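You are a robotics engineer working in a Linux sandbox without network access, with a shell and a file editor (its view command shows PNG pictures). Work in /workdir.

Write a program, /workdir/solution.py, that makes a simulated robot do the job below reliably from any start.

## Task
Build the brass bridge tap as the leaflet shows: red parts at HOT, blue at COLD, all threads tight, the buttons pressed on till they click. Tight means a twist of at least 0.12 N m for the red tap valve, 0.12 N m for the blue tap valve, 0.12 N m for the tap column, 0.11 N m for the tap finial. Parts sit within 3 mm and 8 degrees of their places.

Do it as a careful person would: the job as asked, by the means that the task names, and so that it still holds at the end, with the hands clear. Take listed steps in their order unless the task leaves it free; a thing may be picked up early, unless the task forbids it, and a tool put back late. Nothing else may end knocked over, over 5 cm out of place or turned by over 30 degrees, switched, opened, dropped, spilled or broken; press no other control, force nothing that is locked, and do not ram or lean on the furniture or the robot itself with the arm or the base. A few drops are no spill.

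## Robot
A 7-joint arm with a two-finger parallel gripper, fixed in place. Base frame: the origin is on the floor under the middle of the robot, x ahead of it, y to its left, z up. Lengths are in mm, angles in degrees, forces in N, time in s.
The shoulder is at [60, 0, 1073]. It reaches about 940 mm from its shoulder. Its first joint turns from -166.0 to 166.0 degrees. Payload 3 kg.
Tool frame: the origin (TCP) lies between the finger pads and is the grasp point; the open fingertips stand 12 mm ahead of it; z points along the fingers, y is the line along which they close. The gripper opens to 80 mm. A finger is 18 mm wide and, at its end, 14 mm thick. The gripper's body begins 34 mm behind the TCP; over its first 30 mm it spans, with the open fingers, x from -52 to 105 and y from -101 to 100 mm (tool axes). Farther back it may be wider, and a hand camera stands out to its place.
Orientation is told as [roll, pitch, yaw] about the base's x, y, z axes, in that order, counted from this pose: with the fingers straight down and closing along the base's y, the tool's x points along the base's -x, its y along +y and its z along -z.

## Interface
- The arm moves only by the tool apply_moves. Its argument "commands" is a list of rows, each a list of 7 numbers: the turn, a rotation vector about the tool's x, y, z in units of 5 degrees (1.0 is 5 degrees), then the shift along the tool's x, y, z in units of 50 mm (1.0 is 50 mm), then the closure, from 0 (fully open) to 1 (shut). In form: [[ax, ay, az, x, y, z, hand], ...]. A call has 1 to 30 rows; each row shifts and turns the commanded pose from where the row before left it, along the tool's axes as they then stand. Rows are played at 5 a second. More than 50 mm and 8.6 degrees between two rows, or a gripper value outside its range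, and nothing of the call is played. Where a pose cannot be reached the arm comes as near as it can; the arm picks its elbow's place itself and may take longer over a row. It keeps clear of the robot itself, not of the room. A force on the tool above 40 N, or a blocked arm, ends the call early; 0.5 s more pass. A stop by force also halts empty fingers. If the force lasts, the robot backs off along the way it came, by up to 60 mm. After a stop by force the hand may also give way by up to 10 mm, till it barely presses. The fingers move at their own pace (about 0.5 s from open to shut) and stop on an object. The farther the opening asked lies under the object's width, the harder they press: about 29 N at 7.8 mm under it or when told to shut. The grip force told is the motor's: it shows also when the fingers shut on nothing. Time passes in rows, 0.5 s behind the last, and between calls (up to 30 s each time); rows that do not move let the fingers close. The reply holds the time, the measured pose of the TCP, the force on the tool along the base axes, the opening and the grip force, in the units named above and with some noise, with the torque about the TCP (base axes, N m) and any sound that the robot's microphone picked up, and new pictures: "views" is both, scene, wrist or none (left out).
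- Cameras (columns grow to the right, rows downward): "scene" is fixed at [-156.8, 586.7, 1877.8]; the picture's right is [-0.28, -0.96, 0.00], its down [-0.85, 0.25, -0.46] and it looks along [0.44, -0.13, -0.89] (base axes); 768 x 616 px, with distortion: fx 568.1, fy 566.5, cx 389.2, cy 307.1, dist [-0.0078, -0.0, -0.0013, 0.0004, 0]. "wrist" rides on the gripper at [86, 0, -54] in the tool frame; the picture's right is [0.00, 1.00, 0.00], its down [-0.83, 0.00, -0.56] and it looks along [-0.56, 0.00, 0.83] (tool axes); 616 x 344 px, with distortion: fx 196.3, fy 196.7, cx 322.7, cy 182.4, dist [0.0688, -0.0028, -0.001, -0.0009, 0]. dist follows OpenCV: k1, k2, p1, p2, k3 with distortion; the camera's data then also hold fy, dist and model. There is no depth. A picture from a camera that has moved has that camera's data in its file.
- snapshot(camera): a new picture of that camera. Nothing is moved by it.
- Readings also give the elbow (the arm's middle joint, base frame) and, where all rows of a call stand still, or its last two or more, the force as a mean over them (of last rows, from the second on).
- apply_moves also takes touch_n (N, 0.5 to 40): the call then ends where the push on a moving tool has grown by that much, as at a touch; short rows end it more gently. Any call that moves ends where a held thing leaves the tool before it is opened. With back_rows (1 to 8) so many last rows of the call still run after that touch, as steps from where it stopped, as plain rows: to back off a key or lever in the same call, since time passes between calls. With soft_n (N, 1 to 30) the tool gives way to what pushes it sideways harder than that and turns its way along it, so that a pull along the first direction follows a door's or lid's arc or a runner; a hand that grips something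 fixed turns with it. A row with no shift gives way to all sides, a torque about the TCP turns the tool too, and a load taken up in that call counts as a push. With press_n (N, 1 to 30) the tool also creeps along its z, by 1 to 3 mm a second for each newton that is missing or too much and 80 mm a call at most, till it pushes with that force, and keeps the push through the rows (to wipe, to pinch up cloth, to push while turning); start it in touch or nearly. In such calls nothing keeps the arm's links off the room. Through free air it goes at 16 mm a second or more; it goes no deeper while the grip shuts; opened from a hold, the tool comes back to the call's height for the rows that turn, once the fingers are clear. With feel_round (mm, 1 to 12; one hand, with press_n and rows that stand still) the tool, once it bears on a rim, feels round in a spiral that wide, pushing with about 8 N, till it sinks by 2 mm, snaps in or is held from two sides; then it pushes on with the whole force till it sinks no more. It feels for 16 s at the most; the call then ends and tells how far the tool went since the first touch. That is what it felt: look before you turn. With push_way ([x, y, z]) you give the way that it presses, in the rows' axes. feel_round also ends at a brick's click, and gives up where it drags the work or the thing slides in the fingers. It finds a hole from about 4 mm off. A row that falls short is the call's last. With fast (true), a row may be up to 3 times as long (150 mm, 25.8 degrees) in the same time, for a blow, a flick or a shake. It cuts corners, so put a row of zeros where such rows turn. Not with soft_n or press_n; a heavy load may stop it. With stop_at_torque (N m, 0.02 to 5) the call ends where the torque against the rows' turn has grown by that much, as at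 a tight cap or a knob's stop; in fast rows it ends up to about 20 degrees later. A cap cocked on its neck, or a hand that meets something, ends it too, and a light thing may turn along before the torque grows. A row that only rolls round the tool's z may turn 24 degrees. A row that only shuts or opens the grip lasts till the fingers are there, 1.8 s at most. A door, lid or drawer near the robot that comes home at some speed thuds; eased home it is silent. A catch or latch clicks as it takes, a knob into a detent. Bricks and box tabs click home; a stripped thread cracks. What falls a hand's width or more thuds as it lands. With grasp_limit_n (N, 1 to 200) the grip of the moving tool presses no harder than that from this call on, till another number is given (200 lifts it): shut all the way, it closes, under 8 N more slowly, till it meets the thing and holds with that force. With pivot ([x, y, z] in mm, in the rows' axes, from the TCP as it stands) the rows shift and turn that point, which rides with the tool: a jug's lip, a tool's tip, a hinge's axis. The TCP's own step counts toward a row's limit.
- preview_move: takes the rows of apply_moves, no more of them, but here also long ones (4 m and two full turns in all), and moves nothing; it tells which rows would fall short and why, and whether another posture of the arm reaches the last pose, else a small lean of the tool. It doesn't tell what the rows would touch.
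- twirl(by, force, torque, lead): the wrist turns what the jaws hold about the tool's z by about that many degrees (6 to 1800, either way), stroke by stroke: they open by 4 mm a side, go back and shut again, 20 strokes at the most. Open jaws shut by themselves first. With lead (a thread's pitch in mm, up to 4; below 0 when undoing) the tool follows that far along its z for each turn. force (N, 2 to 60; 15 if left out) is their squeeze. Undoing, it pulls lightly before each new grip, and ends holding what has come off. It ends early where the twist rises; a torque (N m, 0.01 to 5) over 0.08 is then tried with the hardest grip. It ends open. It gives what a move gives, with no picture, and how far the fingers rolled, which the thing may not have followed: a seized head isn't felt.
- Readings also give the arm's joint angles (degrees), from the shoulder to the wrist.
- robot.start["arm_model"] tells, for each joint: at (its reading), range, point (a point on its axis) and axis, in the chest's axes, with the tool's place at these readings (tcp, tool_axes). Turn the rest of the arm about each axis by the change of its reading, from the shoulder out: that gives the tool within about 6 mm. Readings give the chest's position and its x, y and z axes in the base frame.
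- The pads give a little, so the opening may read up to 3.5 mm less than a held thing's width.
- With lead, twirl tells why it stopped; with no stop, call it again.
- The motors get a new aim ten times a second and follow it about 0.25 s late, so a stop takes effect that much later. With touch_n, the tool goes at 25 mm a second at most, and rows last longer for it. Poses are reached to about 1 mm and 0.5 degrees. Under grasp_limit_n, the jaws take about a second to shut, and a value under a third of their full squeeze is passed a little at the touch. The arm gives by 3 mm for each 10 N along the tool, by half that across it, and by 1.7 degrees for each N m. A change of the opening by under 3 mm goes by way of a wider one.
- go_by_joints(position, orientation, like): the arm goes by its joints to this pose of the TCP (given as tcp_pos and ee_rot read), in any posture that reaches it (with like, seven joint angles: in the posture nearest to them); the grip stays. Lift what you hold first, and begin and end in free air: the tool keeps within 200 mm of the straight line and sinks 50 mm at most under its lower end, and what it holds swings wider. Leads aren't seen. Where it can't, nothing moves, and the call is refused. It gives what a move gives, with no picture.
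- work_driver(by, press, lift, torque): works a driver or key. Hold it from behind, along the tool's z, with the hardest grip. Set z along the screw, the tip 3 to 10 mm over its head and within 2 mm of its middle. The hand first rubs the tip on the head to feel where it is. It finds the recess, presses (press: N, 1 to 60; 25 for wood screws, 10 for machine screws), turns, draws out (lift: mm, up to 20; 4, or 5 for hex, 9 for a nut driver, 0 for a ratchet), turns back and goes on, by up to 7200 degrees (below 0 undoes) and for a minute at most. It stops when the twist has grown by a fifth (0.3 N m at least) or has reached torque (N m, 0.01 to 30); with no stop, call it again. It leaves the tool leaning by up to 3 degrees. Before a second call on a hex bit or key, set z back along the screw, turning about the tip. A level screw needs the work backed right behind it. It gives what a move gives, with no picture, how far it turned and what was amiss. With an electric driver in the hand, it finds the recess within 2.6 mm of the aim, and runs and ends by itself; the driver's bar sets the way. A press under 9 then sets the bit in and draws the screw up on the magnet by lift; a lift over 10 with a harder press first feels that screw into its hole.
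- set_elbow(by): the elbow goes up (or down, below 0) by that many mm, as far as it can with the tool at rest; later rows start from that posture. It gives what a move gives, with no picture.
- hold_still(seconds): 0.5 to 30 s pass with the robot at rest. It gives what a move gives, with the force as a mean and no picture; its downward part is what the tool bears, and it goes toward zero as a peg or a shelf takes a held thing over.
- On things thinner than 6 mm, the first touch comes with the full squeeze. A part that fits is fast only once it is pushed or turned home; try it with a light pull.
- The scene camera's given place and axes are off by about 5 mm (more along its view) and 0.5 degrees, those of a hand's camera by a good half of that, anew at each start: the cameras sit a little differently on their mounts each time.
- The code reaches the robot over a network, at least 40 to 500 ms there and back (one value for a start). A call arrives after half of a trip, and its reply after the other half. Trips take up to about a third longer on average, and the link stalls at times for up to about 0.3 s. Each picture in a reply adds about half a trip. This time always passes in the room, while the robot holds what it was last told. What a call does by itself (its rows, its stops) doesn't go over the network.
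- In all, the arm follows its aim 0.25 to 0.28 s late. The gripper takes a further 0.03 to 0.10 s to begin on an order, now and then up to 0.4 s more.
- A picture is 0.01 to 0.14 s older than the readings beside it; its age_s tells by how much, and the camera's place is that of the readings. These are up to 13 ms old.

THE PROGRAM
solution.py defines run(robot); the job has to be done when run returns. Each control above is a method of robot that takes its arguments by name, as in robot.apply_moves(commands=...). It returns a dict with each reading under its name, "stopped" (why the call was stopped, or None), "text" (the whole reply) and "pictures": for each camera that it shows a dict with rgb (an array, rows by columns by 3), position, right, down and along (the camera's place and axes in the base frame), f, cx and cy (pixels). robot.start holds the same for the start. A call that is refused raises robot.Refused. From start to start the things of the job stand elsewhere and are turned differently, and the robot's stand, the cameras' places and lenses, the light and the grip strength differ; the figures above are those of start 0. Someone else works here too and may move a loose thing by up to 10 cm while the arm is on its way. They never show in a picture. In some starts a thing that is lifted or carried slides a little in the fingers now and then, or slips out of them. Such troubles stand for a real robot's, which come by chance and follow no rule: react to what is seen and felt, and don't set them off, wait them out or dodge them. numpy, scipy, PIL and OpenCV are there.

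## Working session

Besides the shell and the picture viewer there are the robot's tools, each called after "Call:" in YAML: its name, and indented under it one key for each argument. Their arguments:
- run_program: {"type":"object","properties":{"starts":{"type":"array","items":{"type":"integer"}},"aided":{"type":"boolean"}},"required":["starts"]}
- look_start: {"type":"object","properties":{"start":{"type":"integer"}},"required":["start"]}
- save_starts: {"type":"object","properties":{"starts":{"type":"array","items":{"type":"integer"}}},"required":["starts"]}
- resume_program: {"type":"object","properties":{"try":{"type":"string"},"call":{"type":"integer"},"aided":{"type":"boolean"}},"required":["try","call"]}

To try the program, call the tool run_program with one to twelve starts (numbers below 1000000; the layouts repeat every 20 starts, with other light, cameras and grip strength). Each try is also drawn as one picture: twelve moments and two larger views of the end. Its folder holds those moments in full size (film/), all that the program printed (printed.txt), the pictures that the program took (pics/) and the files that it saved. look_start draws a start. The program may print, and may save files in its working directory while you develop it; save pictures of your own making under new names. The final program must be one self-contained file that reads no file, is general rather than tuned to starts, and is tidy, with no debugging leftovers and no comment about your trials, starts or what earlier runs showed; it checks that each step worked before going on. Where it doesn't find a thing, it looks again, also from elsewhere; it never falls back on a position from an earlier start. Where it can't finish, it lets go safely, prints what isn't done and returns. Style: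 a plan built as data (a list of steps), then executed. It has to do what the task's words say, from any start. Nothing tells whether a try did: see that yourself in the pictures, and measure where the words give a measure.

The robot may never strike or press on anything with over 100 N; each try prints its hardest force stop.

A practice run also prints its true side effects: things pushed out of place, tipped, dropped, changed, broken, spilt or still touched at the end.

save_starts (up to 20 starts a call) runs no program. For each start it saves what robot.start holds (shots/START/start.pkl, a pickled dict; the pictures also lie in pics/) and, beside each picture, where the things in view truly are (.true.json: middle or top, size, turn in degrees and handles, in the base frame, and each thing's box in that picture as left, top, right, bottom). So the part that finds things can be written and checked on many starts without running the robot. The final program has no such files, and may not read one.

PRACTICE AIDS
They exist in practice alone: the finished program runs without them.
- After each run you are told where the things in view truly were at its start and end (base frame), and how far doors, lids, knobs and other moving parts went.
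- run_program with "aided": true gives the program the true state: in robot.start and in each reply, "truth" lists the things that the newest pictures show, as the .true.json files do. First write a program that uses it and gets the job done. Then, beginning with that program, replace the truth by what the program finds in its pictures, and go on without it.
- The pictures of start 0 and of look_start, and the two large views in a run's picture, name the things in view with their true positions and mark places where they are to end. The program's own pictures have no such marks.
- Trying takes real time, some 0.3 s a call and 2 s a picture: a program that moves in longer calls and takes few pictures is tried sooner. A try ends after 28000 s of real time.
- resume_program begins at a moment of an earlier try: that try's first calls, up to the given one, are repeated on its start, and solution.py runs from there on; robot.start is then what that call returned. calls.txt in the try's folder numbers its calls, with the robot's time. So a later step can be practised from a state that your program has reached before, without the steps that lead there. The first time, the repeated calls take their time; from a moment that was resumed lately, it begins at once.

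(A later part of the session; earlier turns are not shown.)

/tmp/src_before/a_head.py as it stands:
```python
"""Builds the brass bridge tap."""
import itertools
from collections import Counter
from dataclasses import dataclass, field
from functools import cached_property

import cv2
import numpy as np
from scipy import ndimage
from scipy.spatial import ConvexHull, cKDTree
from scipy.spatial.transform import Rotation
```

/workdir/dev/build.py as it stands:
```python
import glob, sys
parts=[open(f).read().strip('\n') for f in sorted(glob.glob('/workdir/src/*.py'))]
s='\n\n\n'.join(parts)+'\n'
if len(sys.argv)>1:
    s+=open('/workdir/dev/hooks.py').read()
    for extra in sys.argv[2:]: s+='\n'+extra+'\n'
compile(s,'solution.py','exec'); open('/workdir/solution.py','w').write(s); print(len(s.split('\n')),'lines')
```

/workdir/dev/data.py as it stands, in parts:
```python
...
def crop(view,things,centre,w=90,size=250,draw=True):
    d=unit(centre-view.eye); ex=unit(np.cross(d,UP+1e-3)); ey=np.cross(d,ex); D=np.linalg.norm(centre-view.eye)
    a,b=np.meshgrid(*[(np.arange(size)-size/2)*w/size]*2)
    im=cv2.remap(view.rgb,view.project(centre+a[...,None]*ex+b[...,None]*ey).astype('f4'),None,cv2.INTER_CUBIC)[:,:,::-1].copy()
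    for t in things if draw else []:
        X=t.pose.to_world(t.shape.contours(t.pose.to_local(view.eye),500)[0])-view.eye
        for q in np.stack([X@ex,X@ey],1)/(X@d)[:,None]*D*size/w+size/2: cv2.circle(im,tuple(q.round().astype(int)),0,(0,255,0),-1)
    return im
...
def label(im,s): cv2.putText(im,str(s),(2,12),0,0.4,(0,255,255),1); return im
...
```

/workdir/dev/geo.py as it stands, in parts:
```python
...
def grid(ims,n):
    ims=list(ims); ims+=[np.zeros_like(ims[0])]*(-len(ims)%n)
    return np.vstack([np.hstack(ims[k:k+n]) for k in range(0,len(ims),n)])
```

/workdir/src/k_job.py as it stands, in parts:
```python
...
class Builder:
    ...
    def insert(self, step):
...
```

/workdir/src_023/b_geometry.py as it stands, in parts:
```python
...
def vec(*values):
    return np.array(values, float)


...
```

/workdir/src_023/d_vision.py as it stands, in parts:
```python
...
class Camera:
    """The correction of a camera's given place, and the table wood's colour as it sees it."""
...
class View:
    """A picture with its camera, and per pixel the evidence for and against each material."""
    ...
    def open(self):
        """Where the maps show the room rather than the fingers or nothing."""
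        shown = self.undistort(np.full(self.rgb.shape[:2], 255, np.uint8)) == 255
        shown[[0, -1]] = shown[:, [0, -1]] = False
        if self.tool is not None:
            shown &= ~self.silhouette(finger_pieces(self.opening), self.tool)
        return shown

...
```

View /workdir/runs/023_start110/film.png

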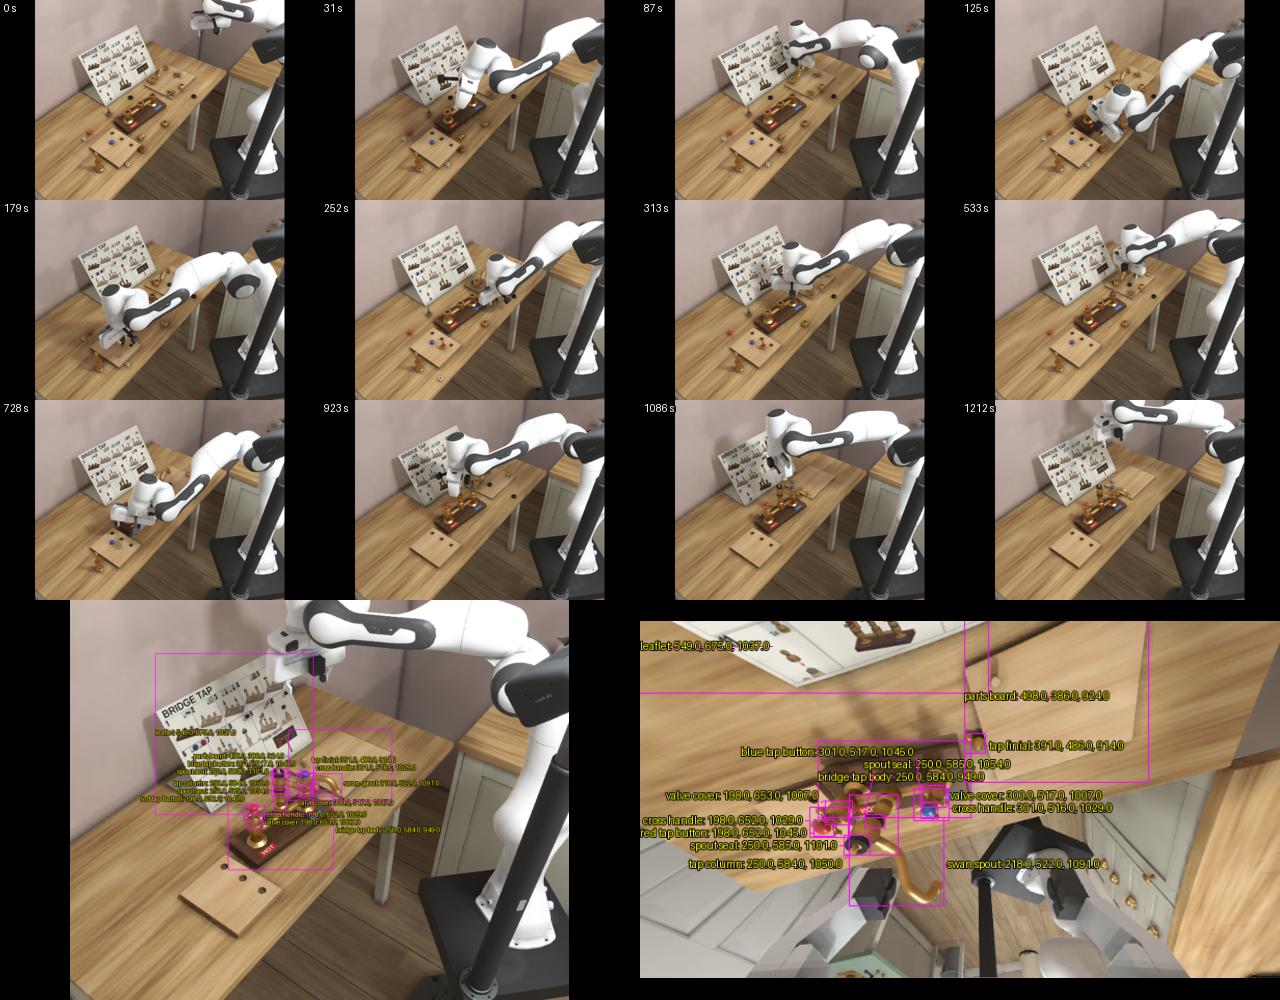

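View /workdir/runs/023_start116/film.png

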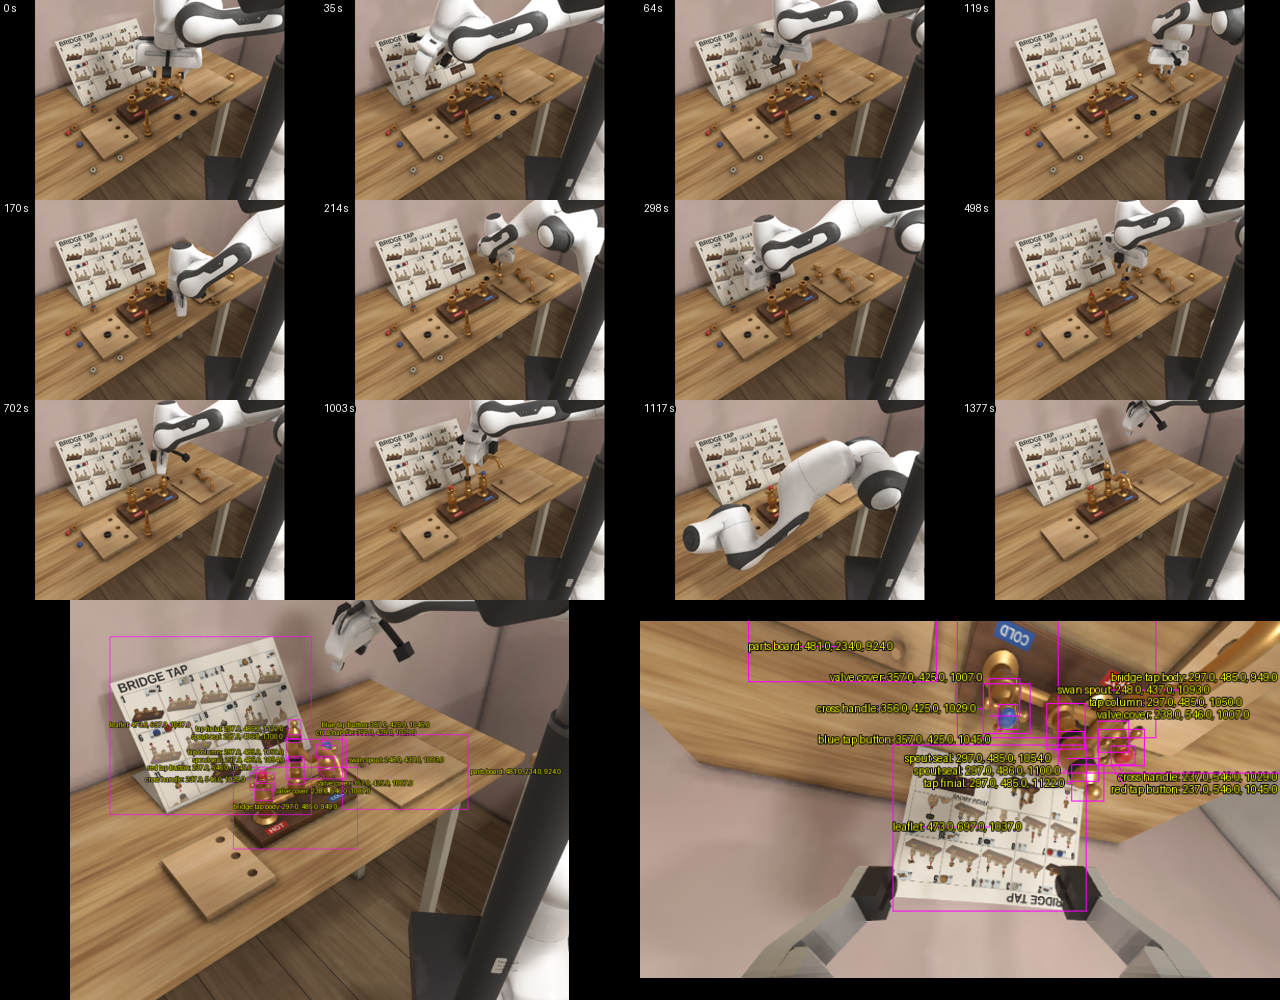

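```bash
cd /workdir; cp solution.py tmp/solution_023.py; ls runs/023_start110 runs/023_start110/film; ls runs/023_start110/pics | wc -l; ls runs/023_start110/pics | tail -4; cat runs/023_start110/pics/$(ls runs/023_start110/pics | grep json | tail -1); echo; grep -n -i "twirl" runs/023_start116/calls.txt | cut -c1-260; grep -n -i -B3 -A3 "left the" runs/023_start110/calls.txt | cut -c1-200
```

```text
runs/023_start110:
calls.txt
film
film.png
pics
printed.txt
solution.py

runs/023_start110/film:
00_0s.png
01_31s.png
02_87s.png
03_125s.png
04_179s.png
05_252s.png
06_313s.png
07_533s.png
08_728s.png
09_923s.png
10_1086s.png
11_1212s.png
296
631_wrist.json
631_wrist.png
636_wrist.json
636_wrist.png
{"position": [482.7, 529.5, 1041.4], "right": [0.4335, -0.9012, -0.0014], "down": [-0.7471, -0.3602, 0.5587], "along": [-0.504, -0.2411, -0.8294], "f": 196.3, "cx": 322.7, "cy": 182.4, "fy": 196.7, "dist": [0.0688, -0.0028, -0.001, -0.0009, 0], "model": "radial", "age_s": 0.029}
151:151 375.2 s twirl
172:172 472.3 s twirl
173:173 493.6 s twirl
343:343 901.6 s twirl
344:344 923.9 s twirl
458:458 1213.7 s twirl
459:459 1274.4 s twirl
460:460 1308.3 s twirl
```

```bash
cd /workdir && cat > tmp/p1.py <<'E'
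import sys,json,glob; sys.path.insert(0,'/workdir/dev')
from plot import *
def pic(f):
    d=json.load(open(f[:-4]+'.json')); d['rgb']=cv2.imread(f)[:,:,::-1]; return View(d,Camera())
F=sorted(glob.glob('runs/023_start110/pics/*wrist.png'),key=lambda f:int(f.split('/')[-1].split('_')[0]))
c=vec(391,486,914)
cv2.imwrite('tmp/o.png',grid([label(crop(pic(f),[],c,w=150,size=380),f.split('/')[-1]) for f in F[-4:]],4))
E
python dev/build.py >/dev/null; python tmp/p1.py; tail -130 runs/023_start110/calls.txt | head -40 | cut -c1-150; cat dev/load.py dev/topple.py
```

```text
454 1008.5 s apply_moves
455 1031.2 s apply_moves
456 1033.0 s apply_moves
457 1035.3 s apply_moves
458 1035.5 s snapshot
459 1038.9 s apply_moves
460 1039.0 s snapshot
461 1041.5 s apply_moves
462 1041.7 s snapshot
463 1043.3 s apply_moves
464 1045.0 s apply_moves
465 1046.5 s apply_moves
466 1047.8 s apply_moves
467 1049.5 s apply_moves
468 1052.3 s apply_moves
469 1052.5 s snapshot
470 1054.2 s apply_moves
471 1056.9 s apply_moves
472 1060.3 s apply_moves
473 1061.6 s apply_moves
474 1063.5 s apply_moves
475 1063.7 s snapshot
476 1069.5 s apply_moves
477 1069.7 s snapshot
478 1071.5 s apply_moves
479 1071.7 s snapshot
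480 1073.1 s apply_moves
481 1074.4 s apply_moves
482 1076.1 s apply_moves
483 1077.4 s apply_moves
484 1078.7 s apply_moves
485 1080.4 s apply_moves
486 1084.4 s apply_moves
487 1086.2 s apply_moves
488 1086.4 s snapshot
489 1088.4 s apply_moves
490 1088.6 s snapshot
491 1091.2 s apply_moves
492 1091.3 s snapshot
493 1093.6 s apply_moves
import glob, pickle, json, time, sys
def _load(g, upto='z'):
    for f in sorted(glob.glob('/workdir/src/*.py')):
        if f.split('/')[-1][0] <= upto:
            exec(compile(open(f).read(), f, 'exec'), g)
_load(globals())
def things(i): return json.load(open(f'/workdir/shots/{i}/pics/000_scene.true.json'))['things']
# practice: lay the spout on its side before its step, in some layouts
from logrobot import which
_carry = Builder.carry_out
def _topple(b, step):
    lay = which(_S['r'])
    if step is SPOUT_STEP and lay in (0, 2, 4, 8) and not _S.get('toppled'):
        _S['toppled'] = True
        try:
            b.fetch(step); arm = b.arm; hand = b.hand
            pose = b.planner.putting_pose(hand.held, hand.held_width, arm.pose, b.coming())
            hand.travel(pose.moved(30 * UP)); part = arm.pose @ hand.held.pose
            way = unit(part.R[:, 0] * (1, 1, 0))
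            arm.go(arm.pose.turned(turn(way, 18 if lay % 4 else -18), arm.pose.p), pace=5)
            arm.go(arm.pose.moved(-45 * UP), pace=2.5, touch_n=2.5)
            b.world.loose.append(Thing(SPOUT, arm.pose @ hand.held.pose)); hand.let_go(30)
            _S['r'].say('toppled')
        except Setback as e: _S['r'].say('topple failed', e)
    return _carry(b, step)
Builder.carry_out = _topple
```

View /workdir/tmp/o.png

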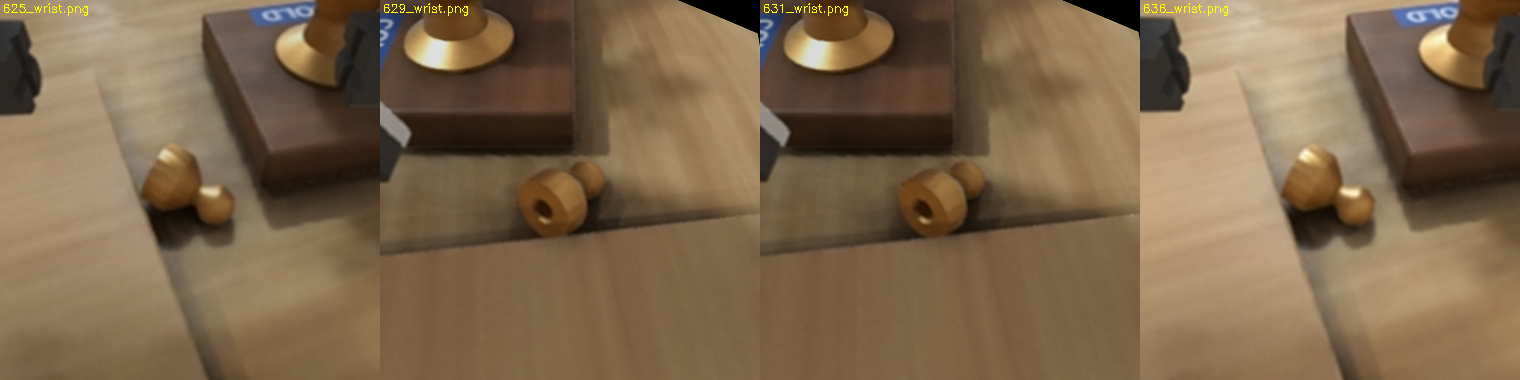

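```bash
cd /workdir && ls && cmp solution.py tmp/solution_023.py && echo same && wc -l src/* && ls tries 2>/dev/null | tail -20
```

```text
dev
pics
runs
shots
solution.py
src
src_015
src_016
src_020
src_022
src_023
start0
tmp
same
    22 src/a_head.py
   273 src/b_geometry.py
   217 src/c_parts.py
   178 src/d_vision.py
   347 src/e_fit.py
   207 src/f_world.py
   187 src/g_arm.py
   350 src/h_plan.py
   243 src/i_hand.py
   101 src/j_survey.py
   438 src/k_job.py
  2563 total
```

```bash
cd /workdir && cat src/a_head.py src/b_geometry.py src/c_parts.py
```

```text
"""Builds the brass bridge tap.

The hand camera maps the table by fitting the kit's shapes to its pictures. Then the steps of PLAN are
carried out in turn: fetch the part, line it up with its post, lower it, make it fast, and look whether
it sits right. A step that goes wrong is taken up again from what a fresh look shows.

Lengths are in mm, angles in degrees.
"""
import itertools
import re
from collections import Counter, defaultdict
from contextlib import suppress
from dataclasses import dataclass, field, replace
from functools import cached_property

import cv2
import numpy as np
from scipy import ndimage
from scipy.spatial import ConvexHull, cKDTree
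from scipy.spatial.transform import Rotation


# ---------------------------------------------------------------- geometry

UP = np.array([0.0, 0.0, 1.0])


def vec(*values):
    return np.array(values, float)


def unit(v):
    v = np.asarray(v, float)
    return v / np.maximum(np.linalg.norm(v, axis=-1, keepdims=True), 1e-9)


def dot(a, b):
    return np.sum(a * b, axis=-1)


def within(distance, point, others):
    """Which of some other points lie this near a point, seen from above."""
    return [np.linalg.norm((other - point)[:2]) < distance for other in others]


def turn(axis, degrees):
    """Rotation matrix about an axis."""
    return turns(unit(axis) * degrees)


def rot_z(degrees):
    return turn(UP, degrees)


def swing(a, b):
    """Shortest rotation that takes direction a to direction b."""
    axis = np.cross(a, b)
    if np.linalg.norm(axis) < 1e-9:
        axis = np.cross(a, vec(0.6, 0.8, 0.01))
    return turn(axis, angle_between(a, b))


def turns(rotation_vectors):
    return Rotation.from_rotvec(rotation_vectors, degrees=True).as_matrix()


def angle_between(a, b):
    return np.degrees(np.arccos(np.clip(dot(unit(a), unit(b)), -1, 1)))


def wrap(degrees, period=360.0):
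    return (degrees + period / 2) % period - period / 2


def heading(v):
    return np.degrees(np.arctan2(v[..., 1], v[..., 0]))


def level(degrees):
    """Horizontal unit vector with this heading."""
    return vec(np.cos(np.radians(degrees)), np.sin(np.radians(degrees)), 0)


def spread_directions(count):
    """Unit vectors spread evenly over the sphere."""
    z = np.linspace(1, -1, count)
    angles = np.arange(count) * np.pi * (3 - np.sqrt(5))
    ring = np.sqrt(1 - z * z)
    return np.stack([ring * np.cos(angles), ring * np.sin(angles), z], axis=1)


def ramp(values, middle, width):
    """Runs from -1 to 1 as the values pass the middle."""
    return np.clip((values - middle) / width, -1, 1)


class Pose:
    """A rigid placement: position p in mm and rotation matrix R."""

    def __init__(self, p=(0, 0, 0), R=np.eye(3)):
        self.p = np.array(p, float)
        self.R = np.array(R, float)

    def __matmul__(self, other):
        return Pose(self.p + self.R @ other.p, self.R @ other.R)

    def inverse(self):
        return Pose(-self.R.T @ self.p, self.R.T)

    def to_world(self, points):
        return np.asarray(points, float) @ self.R.T + self.p

    def to_local(self, points):
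        return (np.asarray(points, float) - self.p) @ self.R

    def moved(self, shift):
        return Pose(self.p + shift, self.R)

    def turned(self, R, about):
        return Pose(about + R @ (self.p - about), R @ self.R)

    def at(self, height):
        """The point on the own z axis at this height."""
        return self.p + height * self.axis

    def angle_to(self, other):
        return np.degrees(Rotation.from_matrix(self.R.T @ other.R).magnitude())

    @property
    def axis(self):
        return self.R[:, 2]

    @property
    def tilt(self):
        return angle_between(self.axis, UP)

    @property
    def yaw(self):
        return heading(swing(self.axis, UP) @ self.R[:, 0])


# ---------------------------------------------------------------- solids

BRASS, SHADED_BRASS, WHITE, BLACK, RED, BLUE, WALNUT, WOOD = range(8)
SIGHT_LINES = spread_directions(150)


def subdivide(points, spacing):
    """A polyline with extra points, so that no piece is longer than spacing."""
    points = np.asarray(points, float)
    pieces = [np.linspace(a, b, int(np.ceil(np.linalg.norm(b - a) / spacing)), endpoint=False)
              for a, b in zip(points[:-1], points[1:])]
    return np.vstack(pieces + [points[-1:]])


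def loft(outline, profile, spacing=2.0):
    """Vertex grid of a closed outline in xy that is scaled along a (scale, z) profile."""
    profile = subdivide(profile, spacing)
    xy = profile[:, None, :1] * outline[None]
    return np.dstack([xy, np.repeat(profile[:, 1:], len(outline), axis=1)])


def circle(count):
    angles = np.arange(count) * 2 * np.pi / count
    return np.stack([np.cos(angles), np.sin(angles)], axis=1)


def lathe(profile, spacing=2.0):
    """Turned solid; the (radius, z) profile runs up on the outside and down in a bore."""
    widest = max(radius for radius, _ in profile)
    return loft(circle(int(np.clip(widest * 3.5, 24, 56))), profile, spacing)


def hex_prism(profile):
    corners = circle(6)[:, ::-1][::-1] / np.cos(np.pi / 6)
    return loft(subdivide(np.vstack([corners, corners[:1]]), 0.2)[:-1], profile)


def slab(length, width, bottom, top, spacing=4.0):
    """A box round the z axis."""
    corners = vec((1, -1), (1, 1), (-1, 1), (-1, -1), (1, -1)) * (length, width) / 2
    size = max(length, width) / 2
    profile = [(0, bottom), (size, bottom), (size, top), (0, top)]
    return loft(subdivide(corners, spacing)[:-1] / size, profile, spacing)


def tube(path, radius):
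    """A round tube along a path in the xz plane, given as (x, z) points."""
    path = np.insert(subdivide(path, 2.0), 1, 0, axis=1)
    side = vec(0, 1, 0)
    normal = np.cross(side, unit(np.gradient(path, axis=0)))
    ring = circle(28) * radius
    return path[:, None] + ring[None, :, :1] * normal[:, None] + ring[None, :, 1:] * side


class Shape:
    """A solid made of (material, vertex grid) skins, ready to yield its contours in a view."""

    def __init__(self, skins, voxel=0.6):
        edges, faces = zip(*(self._edges_and_faces(grid, material) for material, grid in skins))
        self.mid, self.tangent, self.n1, self.n2, self.crease, self.material = map(
            np.concatenate, zip(*edges))
        self.points, self.normals, self.point_material, self.area = map(np.concatenate, zip(*faces))
        corners = np.vstack([grid.reshape(-1, 3) for _, grid in skins])
        self.low, self.high = corners.min(0), corners.max(0)
        self.centre = (self.low + self.high) / 2
        self.radius = np.linalg.norm(corners - self.centre, axis=1).max()
        self.hull = corners[ConvexHull(corners).vertices]
        self.pieces = [grid[row:row + 5, ::max(1, grid.shape[1] // 60)].reshape(-1, 3)
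                       for material, grid in skins if material < WALNUT for row in range(0, len(grid) - 1, 4)]
        self.voxel = voxel
        self.shell = self._voxelise(skins)

    @staticmethod
    def _edges_and_faces(grid, material):
        following = np.roll(grid, -1, axis=1)
        cross = np.cross(following[1:] - grid[:-1], grid[1:] - following[:-1])
        normal = unit(cross)
        centre = (grid[:-1] + grid[1:] + following[:-1] + following[1:]) / 4
        above = np.concatenate([normal, normal[-1:]])
        below = np.concatenate([normal[:1], normal])
        rings = ((grid + following) / 2, following - grid, below, above)
        ribs = ((grid[:-1] + grid[1:]) / 2, grid[1:] - grid[:-1], np.roll(normal, 1, axis=1), normal)
        mid, tangent, n1, n2 = (np.concatenate([a.reshape(-1, 3), b.reshape(-1, 3)])
                                for a, b in zip(rings, ribs))
        crease = dot(n1, n2) < np.cos(np.radians(33))
        keep = (dot(n1, n2) < 0.99999) & (np.linalg.norm(tangent, axis=1) > 0.2)
        edges = (mid[keep], unit(tangent[keep]), n1[keep], n2[keep], crease[keep],
                 np.full(keep.sum(), material))
        area = np.linalg.norm(cross, axis=-1).ravel() / 2
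        return edges, (centre.reshape(-1, 3), normal.reshape(-1, 3), np.full(len(area), material), area)

    def _voxelise(self, skins):
        """Marks a layer of cells just under the surface: enough to stop a ray."""
        shell = np.zeros(((self.high - self.low) / self.voxel).astype(int) + 3, bool)
        for _, grid in skins:
            following = np.roll(grid, -1, axis=1)
            normal = unit(np.cross(following[1:] - grid[:-1], grid[1:] - following[:-1]))
            for a, b in itertools.product(np.linspace(0.1, 0.9, 5), repeat=2):
                lower = grid[:-1] * (1 - a) + following[:-1] * a
                upper = grid[1:] * (1 - a) + following[1:] * a
                for depth in (1.0, 1.8):
                    inner = lower * (1 - b) + upper * b - normal * depth * self.voxel
                    shell[self._cells(inner, shell.shape)] = True
        shell[[0, -1]] = shell[:, [0, -1]] = shell[:, :, [0, -1]] = False
        return shell

    def _cells(self, points, size):
        cells = np.clip(((points - self.low) / self.voxel + 1).astype(int), 0, np.array(size) - 1)
        return cells[..., 0], cells[..., 1], cells[..., 2]

    def blocks(self, points, eye):
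        """Which points this solid hides from the eye; all in the solid's own frame."""
        way = unit(eye - points)
        way[way == 0] = 1e-9
        a, b = (self.low - points) / way, (self.high - points) / way
        enter = np.maximum(np.minimum(a, b).max(1), 0)
        leave = np.minimum(np.maximum(a, b).min(1), np.linalg.norm(eye - points, axis=1))
        hidden = np.zeros(len(points), bool)
        near = np.flatnonzero(leave > enter)
        if len(near):
            steps = np.arange(0, (leave - enter)[near].max(), 1.3 * self.voxel)
            run = np.minimum(enter[near, None] + steps, leave[near, None])
            samples = points[near, None] + run[..., None] * way[near, None]
            hidden[near] = self.shell[self._cells(samples, self.shell.shape)].any(1)
        return hidden

    def contours(self, eye, limit):
        """Visible outline and crease points with their normals across the line of sight."""
        sight = eye - self.mid
        front1, front2 = dot(self.n1, sight) > 0, dot(self.n2, sight) > 0
        outline = front1 != front2
        index = np.flatnonzero(outline | (front1 & self.crease))
        if len(index) > limit:
            index = index[np.linspace(0, len(index) - 1, limit).astype(int)]
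        sight, outward = unit(sight[index]), unit(self.n1[index] + self.n2[index])
        across = unit(np.cross(self.tangent[index], sight))
        across *= np.where(dot(across, outward) < 0, -1, 1)[:, None]
        grazing = unit(outward - dot(outward, sight)[:, None] * sight)
        normal = np.where(self.crease[index, None], across, grazing)
        seen = ~self.blocks(self.mid[index] + outward * self.voxel * 0.7, eye)
        index = index[seen]
        return self.mid[index], normal[seen], self.material[index], outline[index]

    @cached_property
    def patches(self):
        """Surface samples, their materials and the area that each shows along every sight line."""
        count = int(np.clip(self.radius * 7, 130, 420))
        total = np.cumsum(self.area)
        index = np.searchsorted(total, (np.arange(count) + np.arange(count) * 0.618034 % 1) / count * total[-1])
        points, normals = self.points[index], self.normals[index]
        shown = np.maximum(SIGHT_LINES @ normals.T, 0) * total[-1] / count
        for areas, line in zip(shown, SIGHT_LINES):
            areas[self.blocks(points + normals * self.voxel, line * 1e4)] = 0
        return points.astype(np.float32), self.point_material[index], shown.astype(np.float32)
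# ---------------------------------------------------------------- the kit's shapes

POST_SPACING = 85.0
RIM_HEIGHT = 90.0
BASE_SIZE = (270.0, 110.0, 24.0)
LABEL_PLACES = {RED: vec(-85.5, -43, 24), BLUE: vec(85.5, -43, 24)}
BOARD_SIZE = (250.0, 200.0, 12.0)
PEG_PLACE = vec(-80, 70, 12)
BLOCK_SIZE = (150.0, 180.0, 18.0)
LEAFLET_WIDTH = 420.0
SPOUT_PATH = [(14, 16.9), (37, 16.2), (46, 15.6), (52, 16), (57, 17.7), (61.5, 21), (69.9, 31.9),
              (78.7, 45.1), (84, 52), (89, 56.2), (94, 58.2), (100, 59.3), (114.7, 60.7),
              (120.5, 60), (125.5, 57.8), (130, 54.2), (134, 49.3), (140.5, 37.8), (145, 28)]


def bridge_skins():
    cup = [(16.2, 58), (18.1, 68), (18.1, 90), (9.4, 90), (9.4, 70)]
    post = lathe([(26, 24), (26, 26), (14.8, 31.5), (12.5, 37), (13.4, 46)] + cup)
    return [(BRASS, post - (POST_SPACING, 0, 0)), (BRASS, post + (POST_SPACING, 0, 0)),
            (BRASS, lathe([(0, 45), (7.8, 46), (12.7, 50.5)] + cup)),
            (BRASS, tube([(-72, 56.5), (-13, 56.5)], 8.2)), (BRASS, tube([(13, 56.5), (72, 56.5)], 8.2))]


def body_shape():
    plate = [(WALNUT, slab(BASE_SIZE[0] - 1, BASE_SIZE[1] - 1, 0, BASE_SIZE[2] - 0.5))]
    labels = [(colour, slab(50, 18, -0.4, 0) + place) for colour, place in LABEL_PLACES.items()]
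    return Shape(bridge_skins() + plate + labels, voxel=1.2)


def seat_shape():
    return Shape([(WHITE, lathe([(6, 0), (8, 0), (9, 1), (9, 11), (8, 12), (4.6, 12), (4.6, 0), (6, 0)]))])


def valve_shape(colour):
    return Shape([(BRASS, lathe([(0, 0), (7.2, 0), (8.2, 1), (8.2, 9)])),
                  (BRASS, hex_prism([(8, 9), (11, 9), (11, 21), (8, 21)])),
                  (colour, lathe([(8.9, 21), (8.9, 26.8), (4.4, 26.8)])),
                  (BRASS, lathe([(4.4, 26.8), (4.4, 56.8), (3.6, 57.8), (0, 57.8)]))])


def cover_shape():
    return Shape([(BRASS, lathe([(16, 0), (17.4, 0), (18.1, 1.6), (17.4, 3), (17.4, 12), (17, 16),
                                 (15.7, 20), (13.3, 23.6), (10.6, 25.7), (10.6, 27.2), (4.5, 27.2),
                                 (4.5, 22), (14, 16), (14, 0), (16, 0)]))])


def handle_shape():
    arm = lathe([(3.8, 9), (3.4, 14), (3.7, 18), (5.3, 21), (6, 23.5), (5.3, 26), (3, 28), (0, 28.5)])
    hub = lathe([(4.9, 0), (10.8, 0), (10.8, 15.8), (4.9, 15.8), (4.9, 0)])
    return Shape([(BRASS, hub)] + [
        (BRASS, Pose((0, 0, 8), rot_z(90 * k) @ turn(vec(0, 1, 0), 90)).to_world(arm)) for k in range(4)])


def button_shape(colour):
    return Shape([(colour, lathe([(0, 8), (4.6, 8), (4.6, 3)])),
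                  (BRASS, lathe([(4.6, 3), (4.6, 0), (10.4, 0), (10.4, 0.2)])),
                  (SHADED_BRASS, lathe([(10.4, 0.2), (10.4, 4.2), (9.7, 4.2)])),
                  (colour, lathe([(10, 4.2), (10, 11), (9.2, 12.9), (7, 14.5), (3.7, 15.6), (0, 16)]))])


def column_shape():
    return Shape([(BRASS, lathe([(0, 0), (8, 0), (8, 8.8), (16.4, 8.8), (16.4, 12.2), (11.8, 16.4),
                                 (11.6, 29.7), (13.2, 33.1), (11.4, 37.9), (11.2, 54.1), (14.7, 57.9),
                                 (14.7, 63), (6.1, 63), (6.1, 117.5), (4, 118.3), (3.8, 128),
                                 (0, 128)]))], voxel=0.8)


def seal_shape():
    return Shape([(BLACK, lathe([(10, 0), (13.5, 0), (13.5, 8.4), (6.6, 8.4), (6.6, 0), (10, 0)]))])


def spout_shape():
    hub = lathe([(8, 0), (14.2, 0), (14.2, 2), (16.2, 9.2), (17.6, 18.2), (16.3, 26.8), (14.2, 34),
                 (14.2, 36.4), (8, 36.4), (7, 35.4), (7, 1), (8, 0)])
    nozzle = Pose((145.8, 0, 25), turn(vec(0, 1, 0), -22)).to_world(
        lathe([(0, 0), (9.6, 0), (9.6, 7.5), (7.5, 8.5)]))
    return Shape([(BRASS, hub), (BRASS, tube(SPOUT_PATH, 7.5)), (BRASS, nozzle)], voxel=0.9)


def spout_flank(pose):
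    """The spout's own direction that points up once it has fallen onto its lower side."""
    return unit(vec(-0.048, np.copysign(1, pose.R[2, 1]), -0.113))


def finial_shape():
    return Shape([(BRASS, lathe([(4, 9), (4, 0), (12.7, 0), (12.7, 10.6), (8.7, 14.7), (4.5, 18.9),
                                 (5, 21), (7.1, 24.3), (7.9, 27.4), (7.3, 29.7), (5.9, 31.8),
                                 (3.2, 34), (0, 35)]))])


def board_shape(length, width, height):
    return Shape([(WOOD, slab(length, width, 0, height))], voxel=2.0)


def leaflet_shape():
    """The leaning sheet and its foot, both behind its lower edge on the x axis."""
    sheet = slab(LEAFLET_WIDTH, 307, -2, 0) + (0, 153.5, 0)
    foot = slab(LEAFLET_WIDTH, 170, 0, 2, spacing=10) + (0, 88, 0)
    return Shape([(WHITE, sheet @ turn(vec(1, 0, 0), 60).T), (WHITE, foot)], voxel=3.0)


@dataclass
class Grip:
    """A band for the pads to close across.

    They need clear_width to get round it, and on it may close to slack under its width.
    """
    start: np.ndarray
    end: np.ndarray
    width: float
    flats: tuple = ()
    clear_width: float = 0.0
    slack: float = 4.5

    @property
    def middle(self):
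        return (self.start + self.end) / 2

    def covered(self, tool):
        """How many mm of the band lie between the pads."""
        x, _, z = tool.to_local(np.linspace(self.start, self.end, 24)).T
        return np.mean((np.abs(x) < 8) & (z > -8) & (z < 11.8)) * np.linalg.norm(self.end - self.start)


def band(bottom, top, width, **details):
    return Grip(bottom * UP, top * UP, width, **details)


@dataclass(eq=False)
class Kind:
    """What is known of a sort of thing.

    Its colours give it away in pictures, near its height anchor. It looks the same after a turn by
    period (0: by any turn), and also upside down if it flips. Let go, it rights itself from a
    tilt of up to steady. For fitting it is held by its first grip with the TCP at held_at.
    """
    name: str
    shape: Shape
    count: int = 1
    colours: tuple = (BRASS,)
    anchor: float = 0.0
    period: float = 0.0
    flips: bool = False
    steady: float = 0.0
    held_at: np.ndarray = None
    grips: list = ()
    rest: np.ndarray = field(default_factory=lambda: np.eye(3))

    @property
    def topples(self):
        return self.steady < 20


def valve_kind(name, colour):
    return Kind(name, valve_shape(colour), 1, (colour, BRASS), 24, period=60, steady=6, held_at=27.5 * UP,
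                grips=[band(9, 21, 22, flats=range(0, 360, 60), clear_width=26), band(9, 21, 24),
                       band(32, 52, 8.8, clear_width=16)])


def button_kind(name, colour):
    return Kind(name, button_shape(colour), 1, (colour, BRASS), 10, steady=30, held_at=15 * UP,
                grips=[band(0, 11, 21.4)])


SEAT = Kind("seat", seat_shape(), 2, (WHITE,), 6, flips=True, steady=30, held_at=17 * UP, grips=[band(1, 11, 18)])
RED_VALVE, BLUE_VALVE = valve_kind("red valve", RED), valve_kind("blue valve", BLUE)
COVER = Kind("cover", cover_shape(), 2, (BRASS,), 13, steady=35, held_at=19.5 * UP, grips=[band(1, 16, 35)])
HANDLE = Kind("handle", handle_shape(), 2, (BRASS,), 8, period=90, flips=True, steady=45, held_at=15 * UP,
              grips=[band(3, 13, 27, flats=range(45, 360, 90), clear_width=44, slack=8)])
BUTTONS = RED_BUTTON, BLUE_BUTTON = button_kind("red button", RED), button_kind("blue button", BLUE)
COLUMN = Kind("column", column_shape(), 1, (BRASS,), 30, steady=3, held_at=99 * UP,
              grips=[band(88, 110, 12.2), band(68, 88, 12.2), band(39, 53, 23)])
SEAL = Kind("seal", seal_shape(), 2, (BLACK,), 4.3, flips=True, steady=45, held_at=14.5 * UP,
            grips=[band(0, 8.6, 27.6)])
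SPOUT = Kind("spout", spout_shape(), 1, (BRASS,), 18, period=360, steady=4, held_at=vec(70, 0, 37.5),
             grips=[Grip(vec(63, 0, 22), vec(77, 0, 42), 15), Grip(vec(28, 0, 16.3), vec(48, 0, 16), 15)],
             rest=turn(vec(0, 1, 0), 10))
SPOUT_HUB = band(28, 36.4, 32, flats=(-20, 0, 20, 160, 180, 200))
FINIAL = Kind("finial", finial_shape(), 1, (BRASS,), 10, steady=28, held_at=15 * UP, grips=[band(0, 10.6, 25.4)])
PARTS = [SEAT, RED_VALVE, BLUE_VALVE, COVER, HANDLE, RED_BUTTON, BLUE_BUTTON, COLUMN, SEAL, SPOUT, FINIAL]

BODY = Kind("body", body_shape(), period=360)
BRIDGE = Shape(bridge_skins(), voxel=1.2)
LEAFLET = Kind("leaflet", leaflet_shape(), period=360)
BOARD = Kind("parts board", board_shape(*BOARD_SIZE), period=180)
BLOCK = Kind("parts block", board_shape(*BLOCK_SIZE), period=180)
PEG = Kind("peg", Shape([(WOOD, lathe([(6, 0), (6, 28), (0, 28)]))]))


@dataclass(eq=False)
class Thing:
    kind: Kind
    pose: Pose
    clarity: float = 0.5

    @property
    def shape(self):
        return self.kind.shape

    @property
    def centre(self):
        return self.pose.to_world(self.shape.centre)

    @property
    def surface(self):
        return self.pose.to_world(self.shape.points)

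    def rested(self, top, height):
        """The same thing with one of its own directions turned up, and its lowest point at a height."""
        pose = self.pose.turned(swing(self.pose.R @ top, UP), self.centre)
        return Thing(self.kind, pose.moved((height - pose.to_world(self.shape.hull)[:, 2].min()) * UP))

    def near(self, point, distance):
        return np.linalg.norm(self.centre - point) < self.shape.radius + distance

    def hides(self, points, eye):
        return self.shape.blocks(self.pose.to_local(points), self.pose.to_local(eye))
```

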